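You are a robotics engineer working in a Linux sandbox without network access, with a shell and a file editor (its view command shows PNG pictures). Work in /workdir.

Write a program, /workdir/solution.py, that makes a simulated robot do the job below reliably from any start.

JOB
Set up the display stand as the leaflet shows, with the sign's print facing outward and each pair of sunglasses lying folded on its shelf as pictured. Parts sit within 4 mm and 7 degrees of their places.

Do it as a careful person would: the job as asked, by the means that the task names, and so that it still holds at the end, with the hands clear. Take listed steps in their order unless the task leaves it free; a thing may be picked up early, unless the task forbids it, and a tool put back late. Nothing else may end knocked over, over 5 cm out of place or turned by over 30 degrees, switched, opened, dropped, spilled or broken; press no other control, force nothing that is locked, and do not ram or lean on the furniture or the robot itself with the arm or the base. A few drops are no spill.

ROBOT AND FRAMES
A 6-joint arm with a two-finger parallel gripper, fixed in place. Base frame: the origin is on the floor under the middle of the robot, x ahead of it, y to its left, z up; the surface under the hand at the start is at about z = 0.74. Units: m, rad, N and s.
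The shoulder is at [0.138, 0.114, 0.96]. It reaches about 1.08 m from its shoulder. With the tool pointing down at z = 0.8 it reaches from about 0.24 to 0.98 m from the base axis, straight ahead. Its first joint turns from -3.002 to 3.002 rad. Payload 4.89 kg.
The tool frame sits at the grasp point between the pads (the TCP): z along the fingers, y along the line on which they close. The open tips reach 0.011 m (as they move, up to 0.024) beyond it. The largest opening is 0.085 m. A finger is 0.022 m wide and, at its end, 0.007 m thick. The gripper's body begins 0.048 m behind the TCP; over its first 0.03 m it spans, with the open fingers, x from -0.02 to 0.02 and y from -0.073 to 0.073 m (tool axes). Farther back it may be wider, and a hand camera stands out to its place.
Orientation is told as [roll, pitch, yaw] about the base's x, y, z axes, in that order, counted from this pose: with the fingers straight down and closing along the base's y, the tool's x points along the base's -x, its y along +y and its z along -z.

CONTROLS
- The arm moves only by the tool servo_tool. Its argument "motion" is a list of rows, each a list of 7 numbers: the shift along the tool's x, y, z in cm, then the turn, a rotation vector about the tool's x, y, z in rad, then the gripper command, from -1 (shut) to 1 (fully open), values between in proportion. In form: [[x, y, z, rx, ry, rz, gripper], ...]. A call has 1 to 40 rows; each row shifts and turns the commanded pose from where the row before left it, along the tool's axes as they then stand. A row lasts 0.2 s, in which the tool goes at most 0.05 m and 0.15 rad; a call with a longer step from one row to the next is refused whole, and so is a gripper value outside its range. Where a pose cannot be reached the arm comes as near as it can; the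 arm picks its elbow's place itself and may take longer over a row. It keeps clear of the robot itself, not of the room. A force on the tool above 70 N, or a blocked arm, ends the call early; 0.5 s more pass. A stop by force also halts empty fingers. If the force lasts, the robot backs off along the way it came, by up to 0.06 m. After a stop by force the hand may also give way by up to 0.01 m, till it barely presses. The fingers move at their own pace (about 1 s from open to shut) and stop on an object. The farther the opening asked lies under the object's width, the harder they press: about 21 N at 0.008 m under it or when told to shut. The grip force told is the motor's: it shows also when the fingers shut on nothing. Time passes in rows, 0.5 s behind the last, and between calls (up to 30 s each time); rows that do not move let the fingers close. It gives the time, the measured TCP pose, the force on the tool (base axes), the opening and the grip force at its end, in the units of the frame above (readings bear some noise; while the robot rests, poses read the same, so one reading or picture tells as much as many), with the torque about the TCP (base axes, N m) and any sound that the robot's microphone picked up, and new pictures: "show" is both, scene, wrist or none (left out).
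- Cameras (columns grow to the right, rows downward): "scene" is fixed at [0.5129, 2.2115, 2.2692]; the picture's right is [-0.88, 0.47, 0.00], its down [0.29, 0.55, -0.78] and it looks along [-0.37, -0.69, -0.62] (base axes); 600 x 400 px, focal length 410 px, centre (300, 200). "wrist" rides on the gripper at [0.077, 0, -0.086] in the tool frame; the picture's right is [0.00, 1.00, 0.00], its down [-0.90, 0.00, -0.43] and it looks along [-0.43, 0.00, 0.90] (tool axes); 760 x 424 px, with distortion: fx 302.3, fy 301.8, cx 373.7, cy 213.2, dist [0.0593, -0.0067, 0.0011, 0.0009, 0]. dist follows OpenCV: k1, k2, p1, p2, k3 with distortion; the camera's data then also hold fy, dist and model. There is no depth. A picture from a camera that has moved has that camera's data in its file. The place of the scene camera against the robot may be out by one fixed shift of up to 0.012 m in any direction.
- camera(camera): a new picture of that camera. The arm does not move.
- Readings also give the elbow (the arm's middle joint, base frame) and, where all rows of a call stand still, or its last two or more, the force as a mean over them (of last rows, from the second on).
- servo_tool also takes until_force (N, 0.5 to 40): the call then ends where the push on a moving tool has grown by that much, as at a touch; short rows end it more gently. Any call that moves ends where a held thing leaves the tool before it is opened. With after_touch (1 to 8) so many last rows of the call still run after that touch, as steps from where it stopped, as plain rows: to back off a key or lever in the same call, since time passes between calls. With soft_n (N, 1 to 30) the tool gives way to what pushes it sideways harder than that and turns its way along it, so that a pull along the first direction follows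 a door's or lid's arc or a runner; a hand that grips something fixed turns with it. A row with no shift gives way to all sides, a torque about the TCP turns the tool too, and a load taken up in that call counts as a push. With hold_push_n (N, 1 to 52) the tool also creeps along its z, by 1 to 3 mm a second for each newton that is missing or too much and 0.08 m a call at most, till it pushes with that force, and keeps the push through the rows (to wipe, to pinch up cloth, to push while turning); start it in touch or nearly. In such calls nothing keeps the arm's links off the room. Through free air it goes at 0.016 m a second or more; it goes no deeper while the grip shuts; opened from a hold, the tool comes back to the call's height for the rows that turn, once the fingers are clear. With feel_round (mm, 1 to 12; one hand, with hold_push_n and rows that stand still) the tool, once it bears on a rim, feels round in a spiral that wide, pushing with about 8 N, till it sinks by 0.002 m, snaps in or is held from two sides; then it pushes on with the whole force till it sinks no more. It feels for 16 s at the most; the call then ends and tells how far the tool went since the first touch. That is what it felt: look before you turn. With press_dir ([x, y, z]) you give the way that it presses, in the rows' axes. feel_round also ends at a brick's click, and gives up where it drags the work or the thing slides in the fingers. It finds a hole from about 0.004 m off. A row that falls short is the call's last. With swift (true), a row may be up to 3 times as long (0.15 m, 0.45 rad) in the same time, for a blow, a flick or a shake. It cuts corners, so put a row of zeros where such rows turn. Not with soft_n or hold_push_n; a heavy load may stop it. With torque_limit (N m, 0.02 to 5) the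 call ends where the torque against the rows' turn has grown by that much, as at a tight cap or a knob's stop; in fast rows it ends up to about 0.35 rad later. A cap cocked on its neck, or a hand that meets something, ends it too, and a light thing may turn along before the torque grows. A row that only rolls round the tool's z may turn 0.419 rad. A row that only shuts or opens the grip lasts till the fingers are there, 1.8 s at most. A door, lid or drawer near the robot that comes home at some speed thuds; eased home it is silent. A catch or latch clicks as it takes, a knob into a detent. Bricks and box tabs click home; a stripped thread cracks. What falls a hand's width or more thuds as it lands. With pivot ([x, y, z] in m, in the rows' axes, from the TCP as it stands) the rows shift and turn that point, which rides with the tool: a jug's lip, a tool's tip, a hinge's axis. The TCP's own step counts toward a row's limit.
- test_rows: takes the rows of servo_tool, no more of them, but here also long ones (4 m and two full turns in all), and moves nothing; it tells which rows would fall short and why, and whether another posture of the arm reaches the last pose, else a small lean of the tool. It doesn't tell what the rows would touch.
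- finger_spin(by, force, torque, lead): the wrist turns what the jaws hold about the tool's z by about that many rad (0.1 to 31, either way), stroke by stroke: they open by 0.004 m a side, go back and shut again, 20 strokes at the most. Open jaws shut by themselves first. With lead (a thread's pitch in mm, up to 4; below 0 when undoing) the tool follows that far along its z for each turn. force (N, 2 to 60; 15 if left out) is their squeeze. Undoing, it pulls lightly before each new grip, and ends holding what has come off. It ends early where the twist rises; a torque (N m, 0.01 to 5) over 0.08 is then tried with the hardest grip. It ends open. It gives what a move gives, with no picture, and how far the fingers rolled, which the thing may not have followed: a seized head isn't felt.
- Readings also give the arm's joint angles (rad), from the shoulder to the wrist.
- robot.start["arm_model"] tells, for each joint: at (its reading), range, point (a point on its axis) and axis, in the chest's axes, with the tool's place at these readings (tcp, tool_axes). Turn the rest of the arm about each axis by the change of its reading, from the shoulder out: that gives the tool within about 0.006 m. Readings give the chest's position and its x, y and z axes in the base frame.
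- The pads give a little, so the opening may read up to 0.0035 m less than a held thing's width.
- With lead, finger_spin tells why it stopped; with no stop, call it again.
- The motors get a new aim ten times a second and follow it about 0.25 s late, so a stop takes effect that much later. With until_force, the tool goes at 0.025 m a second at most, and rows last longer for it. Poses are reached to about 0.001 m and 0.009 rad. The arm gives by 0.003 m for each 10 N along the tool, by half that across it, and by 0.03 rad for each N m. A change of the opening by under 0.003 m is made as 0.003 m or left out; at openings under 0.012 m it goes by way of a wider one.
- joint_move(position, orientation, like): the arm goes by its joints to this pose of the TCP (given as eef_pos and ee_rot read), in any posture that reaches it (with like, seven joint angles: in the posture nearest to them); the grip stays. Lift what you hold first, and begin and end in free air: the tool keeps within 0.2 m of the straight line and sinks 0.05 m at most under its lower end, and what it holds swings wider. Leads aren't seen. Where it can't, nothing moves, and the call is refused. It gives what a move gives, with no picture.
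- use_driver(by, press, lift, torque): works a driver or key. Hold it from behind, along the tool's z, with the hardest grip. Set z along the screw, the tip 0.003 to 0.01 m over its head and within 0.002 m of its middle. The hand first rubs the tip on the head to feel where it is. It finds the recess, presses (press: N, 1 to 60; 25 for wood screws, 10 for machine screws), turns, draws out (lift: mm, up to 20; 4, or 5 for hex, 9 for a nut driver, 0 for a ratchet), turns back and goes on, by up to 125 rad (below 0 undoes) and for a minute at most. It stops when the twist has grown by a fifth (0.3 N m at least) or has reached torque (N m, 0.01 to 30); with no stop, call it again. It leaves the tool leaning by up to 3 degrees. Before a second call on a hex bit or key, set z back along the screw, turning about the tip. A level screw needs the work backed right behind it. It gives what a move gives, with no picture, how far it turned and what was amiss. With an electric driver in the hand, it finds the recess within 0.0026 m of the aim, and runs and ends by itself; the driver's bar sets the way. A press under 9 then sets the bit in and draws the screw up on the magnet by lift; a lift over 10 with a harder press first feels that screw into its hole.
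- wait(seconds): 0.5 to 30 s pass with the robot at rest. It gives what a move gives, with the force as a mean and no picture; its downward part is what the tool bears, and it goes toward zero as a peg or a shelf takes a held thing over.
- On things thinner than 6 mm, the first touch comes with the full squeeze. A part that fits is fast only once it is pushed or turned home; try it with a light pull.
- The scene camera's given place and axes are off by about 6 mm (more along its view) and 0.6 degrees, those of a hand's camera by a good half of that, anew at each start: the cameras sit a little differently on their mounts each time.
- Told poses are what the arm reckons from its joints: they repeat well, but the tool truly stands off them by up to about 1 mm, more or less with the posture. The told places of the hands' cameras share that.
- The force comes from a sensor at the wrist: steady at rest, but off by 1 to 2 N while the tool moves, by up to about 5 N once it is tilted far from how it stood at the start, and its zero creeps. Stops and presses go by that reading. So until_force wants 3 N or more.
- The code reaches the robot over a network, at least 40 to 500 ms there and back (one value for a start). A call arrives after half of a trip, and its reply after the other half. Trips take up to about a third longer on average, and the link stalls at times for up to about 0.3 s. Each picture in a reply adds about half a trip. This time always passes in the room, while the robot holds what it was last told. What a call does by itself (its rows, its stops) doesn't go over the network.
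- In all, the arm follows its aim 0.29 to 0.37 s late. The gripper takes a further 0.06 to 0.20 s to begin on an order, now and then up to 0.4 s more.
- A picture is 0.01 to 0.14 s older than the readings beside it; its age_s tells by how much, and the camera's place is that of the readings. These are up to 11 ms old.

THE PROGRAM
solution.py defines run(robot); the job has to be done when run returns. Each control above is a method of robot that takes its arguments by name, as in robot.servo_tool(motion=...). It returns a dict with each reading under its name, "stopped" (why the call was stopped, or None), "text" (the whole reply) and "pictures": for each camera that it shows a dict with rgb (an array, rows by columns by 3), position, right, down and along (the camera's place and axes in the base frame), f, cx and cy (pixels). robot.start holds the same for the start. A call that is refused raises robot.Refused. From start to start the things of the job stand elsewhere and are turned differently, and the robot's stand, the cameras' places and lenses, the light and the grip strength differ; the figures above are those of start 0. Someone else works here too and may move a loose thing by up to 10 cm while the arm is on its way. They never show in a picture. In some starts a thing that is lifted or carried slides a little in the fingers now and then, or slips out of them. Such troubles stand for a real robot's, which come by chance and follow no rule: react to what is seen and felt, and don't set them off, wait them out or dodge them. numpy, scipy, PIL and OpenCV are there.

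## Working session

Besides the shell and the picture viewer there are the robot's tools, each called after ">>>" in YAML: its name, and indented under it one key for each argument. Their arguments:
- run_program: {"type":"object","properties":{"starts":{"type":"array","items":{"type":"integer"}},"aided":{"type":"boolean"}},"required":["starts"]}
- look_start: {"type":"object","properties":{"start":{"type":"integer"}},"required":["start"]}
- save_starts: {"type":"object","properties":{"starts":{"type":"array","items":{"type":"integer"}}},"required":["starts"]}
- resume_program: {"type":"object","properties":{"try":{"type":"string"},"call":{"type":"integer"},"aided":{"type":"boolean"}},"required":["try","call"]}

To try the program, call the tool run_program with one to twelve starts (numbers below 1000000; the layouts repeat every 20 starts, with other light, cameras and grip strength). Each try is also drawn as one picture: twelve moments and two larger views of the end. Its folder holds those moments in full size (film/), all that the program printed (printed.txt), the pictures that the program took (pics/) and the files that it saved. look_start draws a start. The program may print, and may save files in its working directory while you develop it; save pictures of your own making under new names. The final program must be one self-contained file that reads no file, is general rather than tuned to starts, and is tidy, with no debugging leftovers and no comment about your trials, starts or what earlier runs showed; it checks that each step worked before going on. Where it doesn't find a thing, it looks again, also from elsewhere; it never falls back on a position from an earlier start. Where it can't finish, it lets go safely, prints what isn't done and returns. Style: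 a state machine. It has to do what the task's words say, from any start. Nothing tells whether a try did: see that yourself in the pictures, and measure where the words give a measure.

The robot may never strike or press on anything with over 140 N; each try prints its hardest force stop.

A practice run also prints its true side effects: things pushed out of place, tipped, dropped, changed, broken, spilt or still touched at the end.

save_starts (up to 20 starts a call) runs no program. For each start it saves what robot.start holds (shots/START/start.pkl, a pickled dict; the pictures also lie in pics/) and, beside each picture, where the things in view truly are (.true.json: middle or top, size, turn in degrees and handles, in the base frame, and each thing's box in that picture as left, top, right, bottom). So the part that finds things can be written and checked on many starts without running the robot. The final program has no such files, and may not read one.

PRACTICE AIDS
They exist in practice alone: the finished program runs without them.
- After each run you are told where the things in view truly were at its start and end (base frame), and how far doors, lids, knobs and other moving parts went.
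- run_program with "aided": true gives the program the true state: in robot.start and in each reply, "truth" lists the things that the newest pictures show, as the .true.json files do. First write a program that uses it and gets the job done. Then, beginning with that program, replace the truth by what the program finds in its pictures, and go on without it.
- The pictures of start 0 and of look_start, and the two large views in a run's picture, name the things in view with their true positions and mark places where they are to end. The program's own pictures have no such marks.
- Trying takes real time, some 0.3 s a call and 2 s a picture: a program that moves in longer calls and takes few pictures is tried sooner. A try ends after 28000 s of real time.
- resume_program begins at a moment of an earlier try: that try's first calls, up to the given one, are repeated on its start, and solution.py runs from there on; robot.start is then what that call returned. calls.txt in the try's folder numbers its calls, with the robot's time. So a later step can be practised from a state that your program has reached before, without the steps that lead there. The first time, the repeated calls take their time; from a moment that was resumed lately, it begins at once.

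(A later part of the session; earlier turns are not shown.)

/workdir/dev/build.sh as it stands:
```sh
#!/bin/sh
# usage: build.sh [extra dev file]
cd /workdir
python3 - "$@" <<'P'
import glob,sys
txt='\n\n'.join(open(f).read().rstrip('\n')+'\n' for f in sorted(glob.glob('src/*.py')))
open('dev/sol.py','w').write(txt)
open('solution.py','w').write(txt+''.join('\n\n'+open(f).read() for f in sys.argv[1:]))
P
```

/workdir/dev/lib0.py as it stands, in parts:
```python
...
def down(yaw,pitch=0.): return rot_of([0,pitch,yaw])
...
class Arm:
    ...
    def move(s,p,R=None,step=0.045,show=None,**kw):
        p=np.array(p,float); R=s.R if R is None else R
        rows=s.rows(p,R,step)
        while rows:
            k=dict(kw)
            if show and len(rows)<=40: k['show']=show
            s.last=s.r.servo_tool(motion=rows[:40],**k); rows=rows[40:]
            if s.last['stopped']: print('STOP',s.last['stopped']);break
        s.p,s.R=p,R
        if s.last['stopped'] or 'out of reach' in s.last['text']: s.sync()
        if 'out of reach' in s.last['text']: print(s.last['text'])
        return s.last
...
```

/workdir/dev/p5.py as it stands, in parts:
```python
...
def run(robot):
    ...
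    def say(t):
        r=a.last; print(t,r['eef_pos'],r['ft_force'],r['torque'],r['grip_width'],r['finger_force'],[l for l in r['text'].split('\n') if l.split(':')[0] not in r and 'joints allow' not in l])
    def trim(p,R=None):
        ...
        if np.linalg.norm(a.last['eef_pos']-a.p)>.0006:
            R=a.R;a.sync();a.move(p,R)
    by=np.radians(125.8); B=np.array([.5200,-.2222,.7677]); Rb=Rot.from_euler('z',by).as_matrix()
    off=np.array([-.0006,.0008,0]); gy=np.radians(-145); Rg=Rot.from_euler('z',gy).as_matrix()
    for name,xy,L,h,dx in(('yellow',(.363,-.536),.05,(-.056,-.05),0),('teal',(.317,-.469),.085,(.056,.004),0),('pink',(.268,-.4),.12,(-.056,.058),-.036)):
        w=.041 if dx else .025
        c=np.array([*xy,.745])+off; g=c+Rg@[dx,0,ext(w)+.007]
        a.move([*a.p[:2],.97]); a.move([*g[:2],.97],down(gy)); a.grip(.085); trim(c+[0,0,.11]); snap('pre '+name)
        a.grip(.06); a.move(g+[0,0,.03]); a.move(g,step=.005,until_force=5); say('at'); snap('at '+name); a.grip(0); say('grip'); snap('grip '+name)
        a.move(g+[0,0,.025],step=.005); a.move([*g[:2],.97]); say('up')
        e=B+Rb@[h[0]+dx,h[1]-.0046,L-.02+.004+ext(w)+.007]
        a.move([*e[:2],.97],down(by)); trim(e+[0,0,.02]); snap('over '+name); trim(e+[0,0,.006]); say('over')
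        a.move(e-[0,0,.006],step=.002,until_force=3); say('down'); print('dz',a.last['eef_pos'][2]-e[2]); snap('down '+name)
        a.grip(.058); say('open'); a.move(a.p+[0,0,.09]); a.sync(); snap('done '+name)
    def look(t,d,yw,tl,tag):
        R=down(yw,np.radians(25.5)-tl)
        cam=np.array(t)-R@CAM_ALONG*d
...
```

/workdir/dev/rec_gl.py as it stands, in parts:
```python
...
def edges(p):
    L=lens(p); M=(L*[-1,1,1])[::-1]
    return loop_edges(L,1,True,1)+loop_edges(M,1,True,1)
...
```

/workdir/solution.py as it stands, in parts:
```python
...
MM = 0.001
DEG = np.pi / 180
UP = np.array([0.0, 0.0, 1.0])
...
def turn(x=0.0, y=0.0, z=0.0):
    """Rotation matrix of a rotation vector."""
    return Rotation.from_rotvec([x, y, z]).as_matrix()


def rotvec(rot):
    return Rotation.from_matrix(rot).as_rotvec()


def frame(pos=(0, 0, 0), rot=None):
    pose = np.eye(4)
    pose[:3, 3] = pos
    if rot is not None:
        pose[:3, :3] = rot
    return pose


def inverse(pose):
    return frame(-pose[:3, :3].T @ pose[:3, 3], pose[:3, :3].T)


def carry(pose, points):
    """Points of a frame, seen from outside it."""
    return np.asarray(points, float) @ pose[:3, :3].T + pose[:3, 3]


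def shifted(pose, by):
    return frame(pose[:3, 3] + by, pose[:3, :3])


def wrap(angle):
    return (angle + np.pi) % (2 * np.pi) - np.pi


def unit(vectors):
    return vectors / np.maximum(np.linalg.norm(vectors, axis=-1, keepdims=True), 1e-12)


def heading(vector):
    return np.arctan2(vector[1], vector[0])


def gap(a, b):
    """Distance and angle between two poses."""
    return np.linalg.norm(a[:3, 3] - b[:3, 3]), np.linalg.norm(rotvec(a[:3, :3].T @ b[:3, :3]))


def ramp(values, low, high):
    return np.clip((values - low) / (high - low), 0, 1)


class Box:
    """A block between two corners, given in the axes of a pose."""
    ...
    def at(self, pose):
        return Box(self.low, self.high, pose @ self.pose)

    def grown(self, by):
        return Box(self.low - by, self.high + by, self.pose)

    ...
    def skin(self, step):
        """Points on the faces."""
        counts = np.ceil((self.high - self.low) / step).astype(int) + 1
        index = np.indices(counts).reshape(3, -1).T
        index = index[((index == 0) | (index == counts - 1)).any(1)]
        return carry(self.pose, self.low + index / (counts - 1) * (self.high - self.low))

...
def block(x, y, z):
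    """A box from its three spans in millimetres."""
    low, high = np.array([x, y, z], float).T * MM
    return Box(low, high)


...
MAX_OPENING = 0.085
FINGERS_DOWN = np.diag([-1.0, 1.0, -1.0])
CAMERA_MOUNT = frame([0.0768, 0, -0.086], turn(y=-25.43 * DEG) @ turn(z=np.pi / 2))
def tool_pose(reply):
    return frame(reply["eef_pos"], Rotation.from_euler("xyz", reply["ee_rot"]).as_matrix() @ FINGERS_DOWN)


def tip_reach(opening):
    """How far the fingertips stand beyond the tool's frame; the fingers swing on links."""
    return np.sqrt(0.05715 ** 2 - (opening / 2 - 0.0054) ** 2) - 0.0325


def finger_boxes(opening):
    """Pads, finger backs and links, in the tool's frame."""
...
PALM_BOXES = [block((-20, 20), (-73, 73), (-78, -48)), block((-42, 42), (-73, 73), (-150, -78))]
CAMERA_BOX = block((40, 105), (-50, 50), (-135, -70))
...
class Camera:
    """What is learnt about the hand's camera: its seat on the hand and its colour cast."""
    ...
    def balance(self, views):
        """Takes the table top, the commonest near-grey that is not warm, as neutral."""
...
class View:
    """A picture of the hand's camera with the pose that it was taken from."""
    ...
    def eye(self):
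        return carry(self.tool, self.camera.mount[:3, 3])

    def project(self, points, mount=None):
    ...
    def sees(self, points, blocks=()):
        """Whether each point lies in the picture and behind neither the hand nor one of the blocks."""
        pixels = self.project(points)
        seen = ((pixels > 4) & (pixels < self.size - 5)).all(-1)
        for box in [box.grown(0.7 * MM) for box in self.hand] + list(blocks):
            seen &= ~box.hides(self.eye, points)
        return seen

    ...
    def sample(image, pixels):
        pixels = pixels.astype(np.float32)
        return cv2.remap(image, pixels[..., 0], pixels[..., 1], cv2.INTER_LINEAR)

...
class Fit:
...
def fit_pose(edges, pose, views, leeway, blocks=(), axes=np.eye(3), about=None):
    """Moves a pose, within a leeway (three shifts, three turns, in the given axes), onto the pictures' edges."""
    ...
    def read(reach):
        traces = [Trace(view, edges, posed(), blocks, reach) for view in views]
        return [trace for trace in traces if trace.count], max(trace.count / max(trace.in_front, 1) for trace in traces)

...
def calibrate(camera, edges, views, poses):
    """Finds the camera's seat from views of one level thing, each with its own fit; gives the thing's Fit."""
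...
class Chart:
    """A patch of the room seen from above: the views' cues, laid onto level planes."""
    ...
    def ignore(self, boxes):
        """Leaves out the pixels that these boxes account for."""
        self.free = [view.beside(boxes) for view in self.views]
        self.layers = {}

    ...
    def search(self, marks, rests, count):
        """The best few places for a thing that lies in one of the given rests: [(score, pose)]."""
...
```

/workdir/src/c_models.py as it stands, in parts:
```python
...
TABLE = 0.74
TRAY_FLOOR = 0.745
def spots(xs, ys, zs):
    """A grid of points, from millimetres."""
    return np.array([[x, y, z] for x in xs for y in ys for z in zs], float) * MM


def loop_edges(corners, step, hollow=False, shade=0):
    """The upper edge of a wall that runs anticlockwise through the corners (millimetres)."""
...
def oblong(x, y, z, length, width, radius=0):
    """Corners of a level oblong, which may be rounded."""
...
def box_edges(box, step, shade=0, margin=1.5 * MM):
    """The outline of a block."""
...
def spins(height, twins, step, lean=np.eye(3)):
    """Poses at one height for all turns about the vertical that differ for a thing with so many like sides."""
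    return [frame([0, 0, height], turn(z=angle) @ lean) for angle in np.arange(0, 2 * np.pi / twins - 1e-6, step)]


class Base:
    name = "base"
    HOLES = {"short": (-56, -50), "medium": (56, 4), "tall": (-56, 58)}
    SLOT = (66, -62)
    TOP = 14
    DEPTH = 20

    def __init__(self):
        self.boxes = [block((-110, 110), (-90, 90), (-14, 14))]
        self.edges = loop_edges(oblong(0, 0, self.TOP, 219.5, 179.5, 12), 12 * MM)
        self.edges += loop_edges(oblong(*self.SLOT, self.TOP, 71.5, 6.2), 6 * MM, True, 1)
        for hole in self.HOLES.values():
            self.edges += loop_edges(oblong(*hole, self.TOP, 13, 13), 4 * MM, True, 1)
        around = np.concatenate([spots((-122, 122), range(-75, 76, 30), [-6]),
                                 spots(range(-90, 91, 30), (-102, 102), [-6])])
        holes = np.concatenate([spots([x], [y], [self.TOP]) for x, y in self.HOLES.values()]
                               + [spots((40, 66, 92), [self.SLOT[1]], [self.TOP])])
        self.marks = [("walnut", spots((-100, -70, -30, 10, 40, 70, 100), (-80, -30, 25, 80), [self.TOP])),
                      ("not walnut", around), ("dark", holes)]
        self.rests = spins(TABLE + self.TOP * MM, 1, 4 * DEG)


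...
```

View /workdir/dev/a.png

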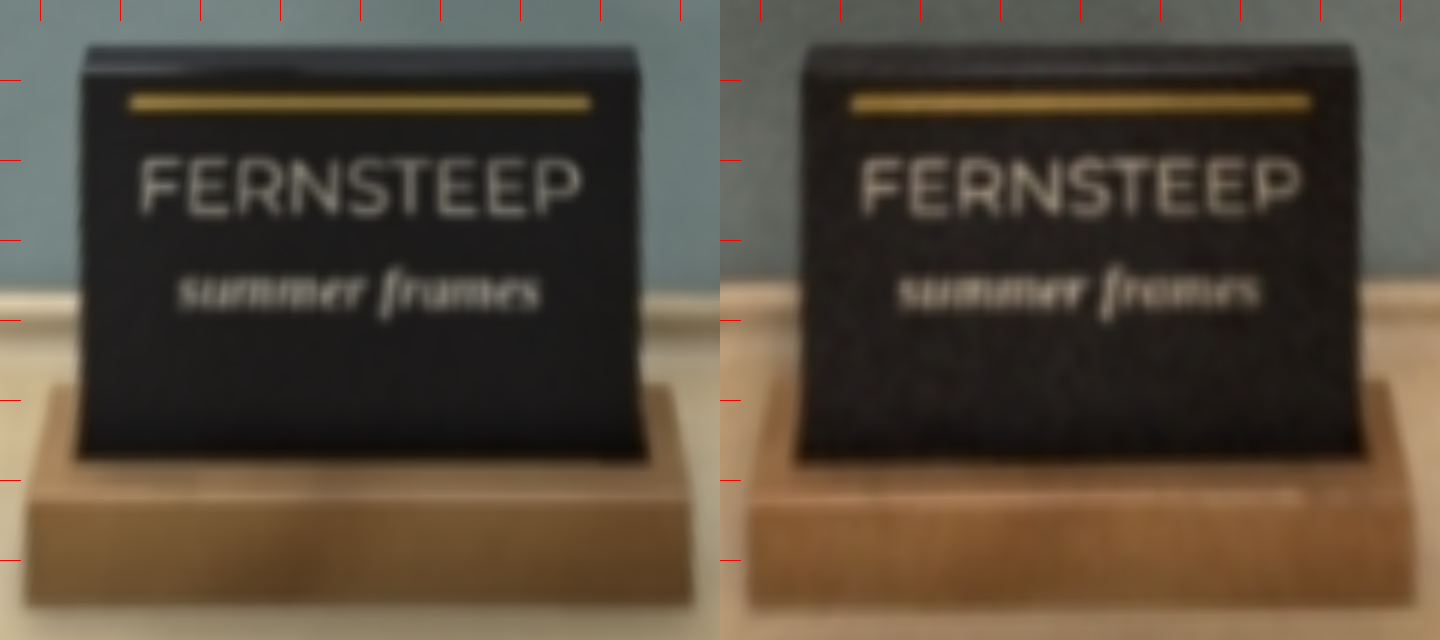

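```bash
cd /workdir && python3 - <<'E'
s=open('src/c_models.py').read()
s=s[:s.index('class Base:')]
s+='''class Grip:
    """A way to take a part: the tool's pose in the part's frame, and the openings before, on and after it."""

    def __init__(self, tips, rot, width, opening, release, cost=0.0):
        self.width, self.opening, self.release = width * MM, opening * MM, release * MM
        self.pose = frame(np.array(tips) * MM - rot[:, 2] * tip_reach(self.width), rot)
        self.cost = cost


def from_above(count):
    return [turn(z=2 * np.pi * i / count) @ FINGERS_DOWN for i in range(count)]


class Part:
    """A thing on the table. Its frame lies in its middle, with z up as it stands in the display.

    It rides with its holder, which is the hand, the base, or None while it lies loose.
    """

    twins = 1
    depth = 0
    holder = None
    local = None

    @property
    def pose(self):
        return self.local if self.holder is None else self.holder.pose @ self.local

    def put(self, pose, holder=None):
        self.holder, self.local = holder, pose if holder is None else inverse(holder.pose) @ pose

    def solids(self):
        return [] if self.local is None else [box.at(self.pose) for box in self.boxes]

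    def alike(self, pose):
        """The poses in which the part looks as it does in this one."""
        return [pose @ frame(rot=turn(z=2 * np.pi * i / self.twins)) for i in range(self.twins)]


class Base(Part):
    name = "base"
    HOLES = {"short": (-56, -50), "medium": (56, 4), "tall": (-56, 58)}
    SLOT = (66, -62)
    TOP = 14

    def __init__(self):
        self.boxes = [block((-110, 110), (-90, 90), (-14, 14))]
        self.edges = loop_edges(oblong(0, 0, self.TOP, 219.5, 179.5, 12), 12 * MM)
        self.edges += loop_edges(oblong(*self.SLOT, self.TOP, 71.5, 6.2), 6 * MM, True, 1)
        for hole in self.HOLES.values():
            self.edges += loop_edges(oblong(*hole, self.TOP, 13, 13), 4 * MM, True, 1)
        around = np.concatenate([spots((-122, 122), range(-75, 76, 30), [-6]),
                                 spots(range(-90, 91, 30), (-102, 102), [-6])])
        holes = np.concatenate([spots([x], [y], [self.TOP]) for x, y in self.HOLES.values()]
                               + [spots((40, 66, 92), [self.SLOT[1]], [self.TOP])])
        self.marks = [("walnut", spots((-100, -70, -30, 10, 40, 70, 100), (-80, -30, 25, 80), [self.TOP])),
                      ("not walnut", around), ("dark", holes)]
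        self.rests = spins(TABLE + self.TOP * MM, 1, 4 * DEG)


class Leaflet(Part):
    """The leaflet is a tent card; its frame lies in the middle of the front's lower edge."""

    name = "leaflet"

    def __init__(self):
        lean = frame(rot=turn(x=-26.8 * DEG))
        self.boxes = [block((-212, 212), (-2, 30), (0, 297)).at(lean), block((-212, 212), (110, 200), (0, 240))]
        margin = np.concatenate([spots(range(-200, 201, 40), [0], [8]), spots((-202, 202), [0], range(30, 151, 30))])
        self.marks = [("white", carry(lean, margin)), ("not white", spots(range(-200, 201, 40), [-12], [0])),
                      ("not white", carry(lean, spots((-224, 224), [0], range(0, 121, 30))))]
        self.rests = spins(TABLE, 1, 3 * DEG)


class Post(Part):
    twins = 4
    depth = 20 * MM

    def __init__(self, base, size, length):
        self.name, self.base, self.top = size + " post", base, length / 2
        top = self.top
        self.place = frame(np.array([*base.HOLES[size], base.TOP + top]) * MM - UP * self.depth)
        self.boxes = [block((-6, 6), (-6, 6), (-top, top))]
        self.edges = box_edges(self.boxes[0], 4 * MM, margin=2.5 * MM)
        self.marks = [("yellow", spots([0], [0], np.linspace(24 - top, top - 3, 6))),
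                      ("yellow", spots([0], [0], (top - 11, top - 3))),
                      ("not yellow", spots([0], [0], (top + 18, top + 26))),
                      ("not yellow", spots((-14, 14), (-14, 14), (top - 4, 24 - top)))]
        self.rests = spins(TRAY_FLOOR + top * MM, 4, 30 * DEG)
        self.grips = [Grip((0, 0, max(top - 33, 27 - top)), rot, 12, 44, 34) for rot in from_above(4)]

    def seat(self):
        return self.base.pose @ self.place


class Sign(Part):
    """The print is on the face towards -y."""

    name = "sign"
    depth = 20 * MM

    def __init__(self, base):
        self.base = base
        self.place = frame(np.array([*base.SLOT, base.TOP + 31]) * MM - UP * self.depth)
        self.boxes = [block((-35, 35), (-2.5, 2.5), (-31, 31))]
        self.edges = box_edges(self.boxes[0], 4 * MM, -1)
        face = spots((-28, -14, 0, 14, 28), [0], (-10, 2, 14, 26))
        self.marks = [("black", face), ("black", face), ("not black", spots((-47, 47), [0], (-10, 10, 28))),
                      ("not black", spots((-25, 0, 25), (-30, 30), (-10, 28)))]
        self.rests = spins(TRAY_FLOOR + 31 * MM, 2, 7.5 * DEG)
        self.grips = [Grip((0, 0, 1), rot, 5, 36, 26) for rot in from_above(2)]

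    def seat(self):
        return self.base.pose @ self.place

    @staticmethod
    def print_shown(pose, views, blocks=()):
        """How much brighter than the blank plate the lines of print look, for a sign in this pose."""
        gains = [0.0]
        for view in views:
            lines = [carry(pose, spots(range(-26, 27, 2), [-2.5], heights)) for heights in ((27, 17, 15), (-5, -8, -11))]
            seen = view.sees(lines[0], blocks) & view.sees(lines[1], blocks)
            if unit(view.eye - pose[:3, 3]) @ pose[:3, 1] < -0.2 and seen.mean() > 0.3:
                ink, blank = (view.sample(view.img, view.project(line[seen])[None]).mean() for line in lines)
                gains.append(np.log((ink + 6) / (blank + 6)))
        return max(gains)


class Shelf(Part):
    twins = 2
    depth = 14 * MM

    def __init__(self, post):
        self.name, self.post = "shelf for the " + post.name, post
        self.boxes = [block((-79, 79), (-24, 24), (4, 11)), block((-9, 9), (-9, 9), (-11, 4))]
        self.edges = box_edges(self.boxes[0], 6 * MM, 1)
        self.marks = [("white", spots((-70, -45, -15, 15, 45, 70), (-16, 0, 16), [11])),
                      ("not white", spots((-88, 88), (-16, 0, 16), [11])),
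                      ("not white", spots(range(-70, 71, 28), (-33, 33), [11]))]
        self.rests = spins(TRAY_FLOOR + 11 * MM, 2, 4 * DEG)
        self.grips = [Grip((x, 0, z), rot, 48, opening, 62, abs(x) / 30 + cost) for rot in from_above(2)
                      for x in (0, -20, 20, -40, 40) for z, opening, cost in ((-3, 66, 0), (-3, 57, 0.3), (2, 56, 0.8))]

    def seat(self):
        return frame(carry(self.post.pose, UP * (self.post.top - 4) * MM), self.post.base.pose[:3, :3])


class Glasses(Part):
    """Folded, lenses up, the brow towards +y. A model is the outline of one lens and the heights below and above."""

    SLIM = ([[62.7, 1, -0.2], [63.8, 9.2, 2.4], [58.4, 17, 5.9], [45.8, 17.9, 7.8], [36, 18.9, 9], [26.8, 16.8, 8.9],
             [16.6, 14.9, 8.6], [9.3, 8.9, 6.6], [10.8, 1, 4], [13.5, -5.7, 1.8], [17.9, -11.9, -0.2],
             [25.2, -17.7, -2.2], [36, -18.1, -3], [46.9, -17.7, -3.9], [58.2, -14.9, -4.5], [63.1, -7, -2.8]], 18, 11)
    BOLD = ([[59.8, 1, 2.2], [60.2, 8.2, 4.3], [57.2, 16.2, 7.7], [45.1, 16.6, 10.7], [36, 17.9, 12.3],
             [27.3, 16, 12.1], [17.7, 14.1, 11.2], [9.5, 8.9, 8.5], [9, 1, 6], [12, -6.1, 4], [16.3, -13.1, 2.1],
             [24, -19.8, 0.1], [36, -19, 0], [48, -19.8, -2], [56, -13.3, -1.6], [58.3, -5.6, 0.4]], 20, 12)
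    FORWARD = 4.4

    def __init__(self, shelf, colour, model):
        lens, self.below, above = model
        self.name, self.shelf = colour + " sunglasses", shelf
        self.boxes = [block((-72, 72), (-21, 21), (-self.below, above))]
        left, right = (loop_edges(outline, 10 * MM, True, 1) for outline in (lens, (np.array(lens) * [-1, 1, 1])[::-1]))
        self.edges = left + right
        rim = self.edges.points - self.edges.others * 1.5 * MM
        self.marks = [(colour, np.concatenate([rim[::2], spots((-68, 68), [13], [0]), spots([0], [7], [8])])),
                      ("dark", (self.edges.points + self.edges.others * 7 * MM)[::2]),
                      ("not " + colour, spots((-36, 36), [0], [4]))]
        self.rests = spins(TRAY_FLOOR + self.below * MM, 1, 5 * DEG)
        self.grips = [Grip((x, 0, 7 - self.below), rot, 41, 60, 56) for x in (-36, 36) for rot in from_above(2)]

    def seat(self):
        level = frame(self.shelf.pose[:3, 3], self.shelf.post.base.pose[:3, :3])
        return level @ frame(np.array([0, -self.FORWARD, 8 + self.below]) * MM)
'''
open('src/c_models.py','w').write(s)
E
cat > src/d_arm.py <<'E'
# ---------------------------------------------------------------- the arm

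WRIST_RANGE = 2.95


def pan(position):
    """About where the first joint stands with the tool over this place."""
    ahead, left = position[0] - 0.06, position[1]
    return np.arctan2(left, ahead) - np.arcsin(min(1.0, 0.134 / np.hypot(ahead, left)))


def tool_angles(pose):
    """Roll, pitch and yaw of a tool pose, the yaw counted on the side that the wrist can reach."""
    angles = Rotation.from_matrix(pose[:3, :3] @ FINGERS_DOWN).as_euler("xyz")
    middle = pan(pose[:3, 3])
    angles[2] = middle + wrap(angles[2] - middle)
    return angles


def wrist_turn(pose):
    return abs(tool_angles(pose)[2] - pan(pose[:3, 3]))


def between(start, end, shares, first=None):
    """Tool poses at these shares of the straight way from one pose to another."""
    first, last = tool_angles(start) if first is None else first, tool_angles(end)
    return [frame(start[:3, 3] + (end - start)[:3, 3] * share,
                  Rotation.from_euler("xyz", first + (last - first) * share).as_matrix() @ FINGERS_DOWN)
            for share in shares]


def viewpoint(target, distance, yaw, tilt):
    """The tool pose from which the camera looks at a point, tilted so far from straight down."""
    rot = turn(z=yaw) @ turn(y=25.4 * DEG - tilt) @ FINGERS_DOWN
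    return frame(target - rot @ carry(CAMERA_MOUNT, UP * distance), rot)


class Arm:
    def __init__(self, robot):
        self.robot, self.reading = robot, robot.start
        self.camera = Camera()
        self.command = 1.0

    @property
    def pose(self):
        return tool_pose(self.reading)

    @property
    def opening(self):
        return min(self.reading["grip_width"], MAX_OPENING)

    def send(self, rows, **options):
        """Runs rows of shifts and turns; tells whether they ran to their end."""
        for first in range(0, len(rows), 40):
            motion = [[*map(float, row), self.command] for row in rows[first:first + 40]]
            self.reading = self.robot.servo_tool(motion=motion, **options)
            if self.reading["stopped"] or "out of reach" in self.reading["text"]:
                return False
        return True

    def move(self, *poses, speed=0.2, **options):
        """Goes through the poses in straight lines, easing in and out of each."""
        rows, here = [], self.pose
        angles = tool_angles(here)
        joints = self.reading["joint angles"]
        angles[2] = joints[0] - joints[6] + wrap(angles[2] - joints[0] + joints[6])
        for pose in poses:
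            steps = max(gap(here, pose)[0] / (0.2 * speed), np.linalg.norm(tool_angles(pose) - angles) / 0.14)
            pace = np.ones(max(1, int(np.ceil(steps))))
            if steps > 1 and speed > 0.05:
                pace = np.concatenate([[0.3, 0.7], pace[1:], [0.7, 0.3]])
            for ahead in between(here, pose, np.cumsum(pace) / pace.sum(), angles):
                step = inverse(here) @ ahead
                rows.append([*step[:3, 3] * 100, *rotvec(step[:3, :3])])
                here = ahead
            angles = tool_angles(here)
        return self.send(rows, **options)

    def settle(self, pose, point, tolerance=0.35 * MM):
        """Trims the arm until a point that rides with the tool stands where it would in this pose."""
        for _ in range(5):
            miss = carry(pose, point) - carry(self.pose, point)
            angle = gap(self.pose, pose)[1]
            if np.linalg.norm(miss * [1, 1, 0.3]) < tolerance and angle < 0.6 * DEG:
                return
            self.move(pose if angle > 0.4 * DEG else shifted(self.pose, miss), speed=0.05)

    def set_opening(self, width):
        command = float(np.clip(2 * width / MAX_OPENING - 1, -1, 1))
        if command != self.command:
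            self.command = command
            self.send([np.zeros(6)])

    def look(self):
        self.send([np.zeros(6)], show="wrist")
        return View(self.camera, self.reading)
E
cat > src/e_job.py <<'E'
# ---------------------------------------------------------------- the job

class Hand:
    """The room that the hand takes at some opening, as points in the tool's frame."""

    def __init__(self, opening):
        self.fingers = np.concatenate([box.skin(5 * MM) for box in finger_boxes(opening)])
        self.body = np.concatenate([box.skin(12 * MM) for box in PALM_BOXES + [CAMERA_BOX]])


def clearance(points, solids):
    return min((box.distance(points).min() for box in solids), default=1.0)


class Job:
    """The state machine: each state is a method that gives the next one."""

    ATTEMPTS = 5

    def __init__(self, robot):
        self.arm = Arm(robot)
        self.base, self.leaflet = Base(), Leaflet()
        self.posts = [Post(self.base, size, length) for size, length in (("short", 50), ("medium", 85), ("tall", 120))]
        self.sign = Sign(self.base)
        self.shelves = [Shelf(post) for post in self.posts]
        self.glasses = [Glasses(shelf, colour, model) for shelf, colour, model in zip(
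            self.shelves, ("yellow", "teal", "pink"), (Glasses.SLIM, Glasses.BOLD, Glasses.SLIM))]
        self.parts = self.posts + [self.sign] + self.shelves + self.glasses
        self.part = self.grip = self.twin = None
        self.tries = {}
        self.hands = {}

    def run(self):
        state = self.find_base
        while state:
            state = state()

    # ------------------------------------------------------------ shared skills

    def may_try(self, what, limit):
        self.tries[what] = self.tries.get(what, 0) + 1
        return self.tries[what] <= limit

    def hand(self, opening):
        key = round(opening / MM)
        if key not in self.hands:
            self.hands[key] = Hand(key * MM)
        return self.hands[key]

    def solids(self, *but):
        return [box for part in [self.base, self.leaflet] + self.parts if part not in but for box in part.solids()]

    def held(self):
        return next((part for part in self.parts if part.holder is self.arm), None)

    def travel(self, target, speed=0.2):
        """Goes to a pose, up and over whatever is in the way."""
        start, load, hand = self.arm.pose, self.held(), self.hand(self.arm.opening)
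        points = [hand.fingers[::3], hand.body]
        if load:
            points += [box.at(load.local).skin(6 * MM) for box in load.boxes]
        points, solids = np.concatenate(points), self.solids(load)
        height = max(start[2, 3], target[2, 3])
        while True:
            rise, over = (shifted(pose, UP * (height - pose[2, 3])) for pose in (start, target))
            swept = np.concatenate([carry(pose, points) for pose in between(rise, over, np.linspace(0, 1, 14))])
            if height > 1.15 or min(clearance(swept, solids), swept[:, 2].min() - TABLE - 0.025) > 0.015:
                break
            height += 0.015
        return self.arm.move(*[pose for pose in (rise, over) if gap(pose, start)[0] > 2 * MM
                               and gap(pose, target)[0] > 2 * MM], target, speed=speed)

    def view_from(self, pose):
        self.travel(pose)
        return self.arm.look()

    def blocks(self, part, pose):
        """What may hide a part's edges: the other parts, and the holder that it stands in."""
        blocks = [box.grown(1.5 * MM) for box in self.solids(part, self.base, self.leaflet)]
        if isinstance(part, (Post, Sign)) and part.holder is not self.arm:
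            blocks.append(Box([-0.06, -0.06, 0], [0.06, 0.06, TABLE + 0.029], frame([*pose[:2, 3], 0])))
        return blocks

    def refit(self, part, views, leeway, pose=None, **options):
        pose = part.pose if pose is None else pose
        leeway = np.array(leeway) * np.repeat([MM, DEG], 3)
        return fit_pose(part.edges, pose, views, leeway, self.blocks(part, pose), **options)

    def sweep(self):
        """Pictures of the table on both sides of the base."""
        middle = heading(self.base.pose[:3, 3])
        views = []
        self.arm.set_opening(MAX_OPENING)
        for side, radius in zip(np.linspace(-40, 40, 7) * DEG + middle, (0.68, 0.57) * 4):
            target = np.array([radius * np.cos(side), radius * np.sin(side), TABLE])
            views.append(self.view_from(viewpoint(target, 0.49, side, 15 * DEG)))
        return views

    def best_fits(self, part, chart, count=5):
        """Fits of the chart's likeliest places for a part, the best first."""
        fits = []
        for score, pose in chart.search(part.marks, part.rests, count):
            if score > 0.62:
                turns = (0, 30, 60) if isinstance(part, Post) else (0,)
                fit = max((self.refit(part, chart.views, (5, 5, 0.5, 0, 0, 8), pose @ frame(rot=turn(z=angle * DEG)))
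                           for angle in turns), key=lambda fit: fit.quality)
                fits.append((score * fit.quality, fit))
        return [fit for merit, fit in sorted(fits, key=lambda pair: -pair[0]) if merit > 0.45]

    def plan(self, part):
        """The best grip on a loose part, the seat's twin that goes with it, and what they cost."""
        solids, choices = self.solids(part), []
        support = [getattr(part, "post", None), getattr(part, "shelf", None)]
        beside = self.solids(part, *support)

        def cost(pose, opening, solids):
            hand = self.hand(opening)
            room = min(clearance(carry(pose, hand.fingers), solids), clearance(carry(pose, hand.body), solids) - 5 * MM)
            return 3 * ramp(room, 5 * MM, 0) + 20 * (room < 0) + 0.2 * wrist_turn(pose) + 50 * (wrist_turn(pose) > WRIST_RANGE)

        for grip in part.grips:
            pick = cost(part.pose @ grip.pose, grip.opening, solids) + grip.cost
            choices += [(pick + cost(seat @ grip.pose, grip.release, beside), grip, twin)
                        for twin, seat in enumerate(part.alike(part.seat()))]
        return min(choices, key=lambda choice: choice[0])

    def goal(self):
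        return self.part.alike(self.part.seat())[self.twin]

    def holding(self):
        return abs(self.arm.opening - self.grip.width) < max(2.5 * MM, 0.12 * self.grip.width)

    def refit_held(self, view):
        """Finds how the part lies between the fingers."""
        tool = self.arm.pose
        fit = self.refit(self.part, [view], (2, 0.7, 1.5, 1, 3, 1), axes=tool[:3, :3], about=tool[:3, 3])
        note("held", self.part, fit, tool)
        if fit.quality > 0.6:
            self.part.put(fit.pose, self.arm)
        return fit.quality > 0.6

    def refit_base(self, view):
        fit = self.refit(self.base, [view], (3, 3, 0.3, 0, 0, 2))
        note("base", self.base, fit)
        if fit.quality > 0.65:
            self.base.put(fit.pose)
        return fit.quality > 0.65

    # ------------------------------------------------------------ states

    def find_base(self):
        """Looks round from the start until the base shows."""
        start = shifted(self.arm.pose, UP * max(0.0, 1.1 - self.arm.pose[2, 3]))
        self.arm.move(start)
        views = []
        for angle in (0, -70, -140, 70):
            self.arm.move(frame(start[:3, 3], turn(z=angle * DEG) @ start[:3, :3]))
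            views.append(self.arm.look())
            self.arm.camera.balance(views)
            for score, pose in Chart(views, start[:3, 3], 0.55, 4 * MM).search(self.base.marks, self.base.rests, 4):
                fit = self.refit(self.base, views, (10, 10, 6, 0.5, 0.5, 4), pose)
                if fit.quality > 0.85 and fit.shown > 0.5:
                    self.base.put(fit.pose)
                    return self.learn_camera
        return self.give_up

    def learn_camera(self):
        """Surveys the table, then learns the camera's seat from views all round the base."""
        if not self.may_try("camera", 3):
            return self.give_up
        camera, base = self.arm.camera, self.base
        camera.mount = CAMERA_MOUNT
        views = self.sweep()
        camera.balance(views)
        chart = Chart(views, base.pose[:3, 3], 0.55, 4 * MM)
        self.leaflet.put(chart.search(self.leaflet.marks, self.leaflet.rests, 1)[0][1])
        base.put(chart.search(base.marks, base.rests, 1)[0][1])
        top = carry(base.pose, UP * base.TOP * MM)
        for yaw, tilt, distance in ((90, 25, 0.27), (0, 30, 0.25), (0, 0, 0.3), (-90, 25, 0.27), (-160, 10, 0.27)):
            views.append(self.view_from(viewpoint(top, distance, heading(top) + yaw * DEG, tilt * DEG)))
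        fits = [self.refit(base, [view], (10, 10, 6, 0.5, 0.5, 4)) for view in views]
        good = [i for i, fit in enumerate(fits) if fit.quality > 0.7 and fit.shown > 0.4]
        if len(views) - 5 not in good[-5:-4]:
            return self.learn_camera
        fit = calibrate(camera, base.edges, [views[i] for i in good], [fits[i].pose for i in good])
        note("calibrated", base, fit)
        if fit.quality < 0.7:
            return self.learn_camera
        base.put(fit.pose)
        return self.take_stock(views)

    def survey(self):
        if not self.may_try("survey", 12):
            return self.give_up
        return self.take_stock(self.sweep())

    def take_stock(self, views):
        """Finds all loose parts in these views."""
        loose = [part for part in self.glasses + self.shelves + [self.sign] + self.posts[::-1] if part.holder is None]
        for part in loose:
            part.put(None)
        chart = Chart(views, self.base.pose[:3, 3], 0.55, 4 * MM)
        for part in loose:
            chart.ignore([box.grown(4 * MM) for box in self.solids(self.base, *([] if part in self.shelves else self.shelves))])
            for fit in self.best_fits(part, chart)[:1]:
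                part.put(fit.pose)
                note("found", part, fit)
        if self.sign in loose and self.sign.pose is not None:
            self.sign.put(max((self.sign.pose @ frame(rot=turn(z=angle)) for angle in (0, np.pi)),
                              key=lambda pose: self.sign.print_shown(pose, views)))
        return self.choose

    def choose(self):
        """Takes up the leaflet's next step."""
        self.part = next((part for part in self.parts if part.holder is not self.base), None)
        if self.part is None:
            return self.park
        if self.part in self.shelves:
            found = [shelf.pose for shelf in self.shelves if shelf.holder is None and shelf.pose is not None]
            waiting, orders = [shelf for shelf in self.shelves if shelf.holder is None], []
            for first in range(len(found)):
                order = found[first:] + found[:first] + [None] * 3
                for shelf, pose in zip(waiting, order):
                    shelf.put(pose)
                orders.append((self.plan(self.part)[0], order))
            for shelf, pose in zip(waiting, min(orders, key=lambda pair: pair[0])[1] if orders else ()):
                shelf.put(pose)
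        if self.part.pose is None:
            return self.survey
        return self.approach if self.may_try(self.part.name, self.ATTEMPTS) else self.give_up

    def approach(self):
        """Looks at the part from over its grip until the picture agrees with where it is taken to be."""
        part, earlier = self.part, []
        if part is self.sign:
            self.arm.set_opening(MAX_OPENING)
            earlier = [self.view_from(viewpoint(part.pose[:3, 3], 0.22, heading(part.pose[:, 1]), 35 * DEG))]
            fit = self.refit(part, earlier, (5, 5, 0.5, 0, 0, 5))
            note("side", part, fit, extra=part.print_shown(fit.pose, earlier))
            if fit.quality < 0.6 or part.print_shown(fit.pose, earlier) < 0.15:
                return self.survey
            part.put(fit.pose)
        for _ in range(4):
            _, self.grip, self.twin = self.plan(part)
            self.arm.set_opening(self.grip.opening)
            view = self.view_from(shifted(part.pose @ self.grip.pose, UP * 0.085))
            fit = self.refit(part, earlier + [view], (4, 4, 0.4, 0, 0, 8))
            note("near", part, fit)
            if fit.quality < 0.65:
                return self.survey
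            distance, angle = gap(part.pose, fit.pose)
            part.put(fit.pose)
            if distance < 5 * MM and angle < 5 * DEG:
                return self.grasp
        return self.survey

    def grasp(self):
        """Comes down round the part, shuts the fingers and lifts it out."""
        arm, part = self.arm, self.part
        pick = part.pose @ self.grip.pose
        above = shifted(pick, UP * 0.04)
        arm.move(above)
        arm.settle(above, np.zeros(3), 0.6 * MM)
        if not arm.move(pick, speed=0.02, until_force=6):
            note("bumped", part, extra=arm.reading["text"])
            arm.move(shifted(arm.pose, UP * 0.07))
            return self.choose
        arm.settle(pick, np.zeros(3), 0.5 * MM)
        note("between", part, self.refit(part, [arm.look()], (3, 3, 0.5, 0, 0, 3)))
        arm.set_opening(0)
        note("gripped", part, extra=(arm.opening, arm.reading["finger_force"], arm.reading["ft_force"]))
        if not self.holding():
            arm.set_opening(self.grip.opening)
            arm.move(shifted(arm.pose, UP * 0.07))
            return self.choose
        part.put(part.pose, arm)
        if not isinstance(part, Glasses):
            part.local = inverse(frame(inverse(part.local)[:3, 3], self.grip.pose[:3, :3]))
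            part.local[1, 3] = 0
        arm.move(shifted(arm.pose, UP * 0.028), speed=0.04)
        if not self.holding():
            return self.lost
        self.refit_held(arm.look())
        return self.bring

    def bring(self):
        """Carries the part over its seat and lines it up there."""
        arm, part = self.arm, self.part
        self.travel(shifted(self.goal(), UP * (part.depth + 0.025)) @ inverse(part.local), speed=0.15)
        for height in (0.025, 0.006):
            if not self.holding():
                return self.lost
            if height < 0.02:
                arm.move(shifted(self.goal(), UP * (part.depth + height)) @ inverse(part.local), speed=0.04)
            view = arm.look()
            if not (self.refit_held(view) and self.refit_base(view)):
                return self.give_up
        return self.insert

    def insert(self):
        """Lowers the part into its seat by feel."""
        arm, part = self.arm, self.part
        home = self.goal() @ inverse(part.local)
        foot = carry(part.local, UP * min(box.low[2] for box in part.boxes))
        arm.settle(shifted(home, UP * (part.depth + 3 * MM)), foot)
        note("lined", part, extra=((carry(arm.pose, foot) - carry(home, foot)) / MM).round(1))
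        for _ in range(3):
            arm.move(shifted(home, -UP * 3 * MM), speed=0.008, until_force=4 if part in self.glasses else 7)
            if not self.holding():
                return self.lost
            short = arm.pose[2, 3] - home[2, 3]
            note("down", part, extra=(round(short / MM, 1), arm.reading["ft_force"], arm.reading["stopped"]))
            if short < 2 * MM:
                return self.release
            if part.depth and short > part.depth - 4 * MM:
                arm.send([np.zeros(6)] * 4, hold_push_n=8, feel_round=4)
                note("felt", part, extra=arm.reading["text"])
                home[:2, 3] = arm.pose[:2, 3]
        return self.release

    def release(self):
        """Lets go, draws back and looks at how the part sits."""
        arm, part = self.arm, self.part
        part.put(part.pose, self.base)
        arm.set_opening(self.grip.release)
        arm.move(shifted(arm.pose, UP * 0.085), speed=0.1)
        view = arm.look()
        self.refit_base(view)
        goal = self.goal()
        if isinstance(part, Post):
            fit = self.refit(part, [view], (0.3, 0.3, 0.5, 1.5, 1.5, 2), goal,
                             about=carry(goal, UP * (10 - part.top) * MM))
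        else:
            fit = self.refit(part, [view], (2, 2, 0.7, 1.5, 1.5, 2), goal)
        note("placed", part, fit, goal)
        if fit.quality < 0.6:
            return self.give_up
        part.put(fit.pose, self.base)
        return self.choose

    def lost(self):
        note("LOST", self.part, extra=self.arm.reading["text"])
        self.part.put(None)
        self.arm.move(shifted(self.arm.pose, UP * 0.08))
        return self.survey

    def give_up(self):
        print("Not done:", ", ".join(part.name for part in self.parts if part.holder is not self.base))
        return self.park

    def park(self):
        self.arm.move(shifted(self.arm.pose, UP * max(0.0, 1.05 - self.arm.pose[2, 3])))


def run(robot):
    Job(robot).run()
E
cat > dev/harness.py <<'E'
import pickle
LOG = []
REC = []
def note(tag, part, fit=None, ref=None, extra=''):
    line = '%3d %-10s %-8s' % (len(REC), tag, part.name.replace('shelf for the ', 'sh-')[:9])
    if fit is not None:
        line += ' q%.2f s%.2f' % (fit.quality, fit.shown)
        old = part.pose
        if tag == 'placed': old = ref
        if tag in ('found', 'calibrated') or old is None:
            line += ' at %s yaw %.1f' % (np.round(fit.pose[:3, 3], 4), heading(fit.pose[:, 0]) / DEG)
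        else:
            R = np.eye(3) if ref is None else ref[:3, :3]
            line += ' d%s r%s' % (np.round(R.T @ (fit.pose - old)[:3, 3] / MM, 1), np.round(R.T @ rotvec(fit.pose[:3, :3] @ old[:3, :3].T) / DEG, 1))
    if isinstance(extra, str) and '\n' in extra:
        extra = ' | '.join(l for l in extra.split('\n') if l.split(':')[0] not in REC[-1][2] and 'joints allow' not in l)
    LOG.append(line + ' ' + str(extra))

class Tap:
    def __init__(self, robot):
        self.robot, self.start, self.Refused = robot, robot.start, robot.Refused
    def __getattr__(self, name):
        def call(**kw):
            r = getattr(self.robot, name)(**kw)
            REC.append((name, kw, r))
            if r.get('stopped') and 'until_force' not in kw or 'out of reach' in r['text']:
                LOG.append('%3d !! %s %s' % (len(REC), r.get('stopped'), 'REACH' if 'out of reach' in r['text'] else ''))
            return r
        return call

_run = run
def run(robot):
    np.set_printoptions(suppress=True)
    try:
        _run(Tap(robot))
    finally:
        open('log.txt', 'w').write('\n'.join(LOG) + '\n')
        pickle.dump((robot.start, REC), open('rec.pkl', 'wb'))
E
dev/build.sh dev/harness.py; python3 -c "
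import sys;sys.path.insert(0,'.')
import solution"
```

```text
(no output)
```

>>> run_program:
  starts: [1]

```text
start 1: the program ran to its end; ended at 409 s after 184 calls; force stops 0; side effects: show shelf2 is still touched; picture: runs/010_start1/film.png
truly, at the start (base frame, m): walnut display base middle [0.521, -0.223, 0.754], turned 126.0 degrees; short brass post middle [0.734, 0.069, 0.77], turned -134.0 degrees; white display shelf middle [0.647, -0.02, 0.756], turned -134.0 degrees; yellow sunglasses middle [0.363, -0.536, 0.763], turned -145.0 degrees; medium brass post middle [0.794, 0.011, 0.787], turned -134.0 degrees; white display shelf middle [0.707, -0.078, 0.756], turned -134.0 degrees; teal sunglasses middle [0.317, -0.469, 0.765], turned -145.0 degrees; tall brass post middle [0.853, -0.046, 0.805], turned -134.0 degrees; white display shelf middle [0.766, -0.136, 0.756], turned -134.0 degrees; pink sunglasses middle [0.268, -0.4, 0.763], turned -145.0 degrees; black name sign middle [0.216, -0.538, 0.776], turned 125.0 degrees; post tray middle [0.727, -0.057, 0.751], turned -134.0 degrees; display leaflet middle [0.693, -0.513, 0.873], turned -137.0 degrees
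truly, at the end (base frame, m): walnut display base middle [0.527, -0.233, 0.754], turned 126.0 degrees; white display shelf middle [0.601, -0.249, 0.794], turned 126.0 degrees; yellow sunglasses middle [0.363, -0.536, 0.763], turned -145.0 degrees; white display shelf middle [0.491, -0.19, 0.829], turned 126.0 degrees; teal sunglasses middle [0.317, -0.469, 0.765], turned -145.0 degrees; white display shelf middle [0.513, -0.313, 1.034], turned 126.0 degrees; pink sunglasses middle [0.268, -0.4, 0.763], turned -145.0 degrees; black name sign middle [0.537, -0.141, 0.788], turned 125.0 degrees; display leaflet middle [0.693, -0.513, 0.873], turned -137.0 degrees; pink sunglasses inner arm middle [0.277, -0.406, 0.752], turned to -0.0 degrees (shut 0.0, open 86.0); teal sunglasses outer arm middle [0.316, -0.481, 0.748], turned to -0.0 degrees (shut 0.0, open 86.0); pink sunglasses outer arm middle [0.272, -0.41, 0.748], turned to 0.7 degrees (shut 0.0, open 86.0); yellow sunglasses outer arm middle [0.366, -0.546, 0.748], turned to 0.7 degrees (shut 0.0, open 86.0); sample tray middle [0.292, -0.486, 0.749], turned -145.0 degrees
truly, parts that move: yellow sunglasses outer arm turns from 0 (shut) to 86 (open) degrees: 0.7 at the start, 0.7 to 0.7 on the way, 0.7 at the end; teal sunglasses inner arm turns from 0 (shut) to 86 (open) degrees: -0 at the start, -0 to -0 on the way, -0 at the end; pink sunglasses inner arm turns from 0 (shut) to 86 (open) degrees: -0 at the start, -0 to -0 on the way, -0 at the end; pink sunglasses outer arm turns from 0 (shut) to 86 (open) degrees: 0.7 at the start, 0.7 to 0.7 on the way, 0.7 at the end; teal sunglasses outer arm turns from 0 (shut) to 86 (open) degrees: -0 at the start, -0 to -0 on the way, -0 at the end; brown sample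 box right lid wing turns from 90 (shut) to 0 (open) degrees: 0 at the start, 0 to 0 on the way, 0 at the end; brown sample box lid turns from 90 (shut) to 0 (open) degrees: 0 at the start, 0 to 0 on the way, 0 at the end; brown sample box back wall turns from 90 (shut) to 0 (open) degrees: -0 at the start, -0 to -0 on the way, -0 at the end
Not done: shelf for the tall post, yellow sunglasses, teal sunglasses, pink sunglasses
```

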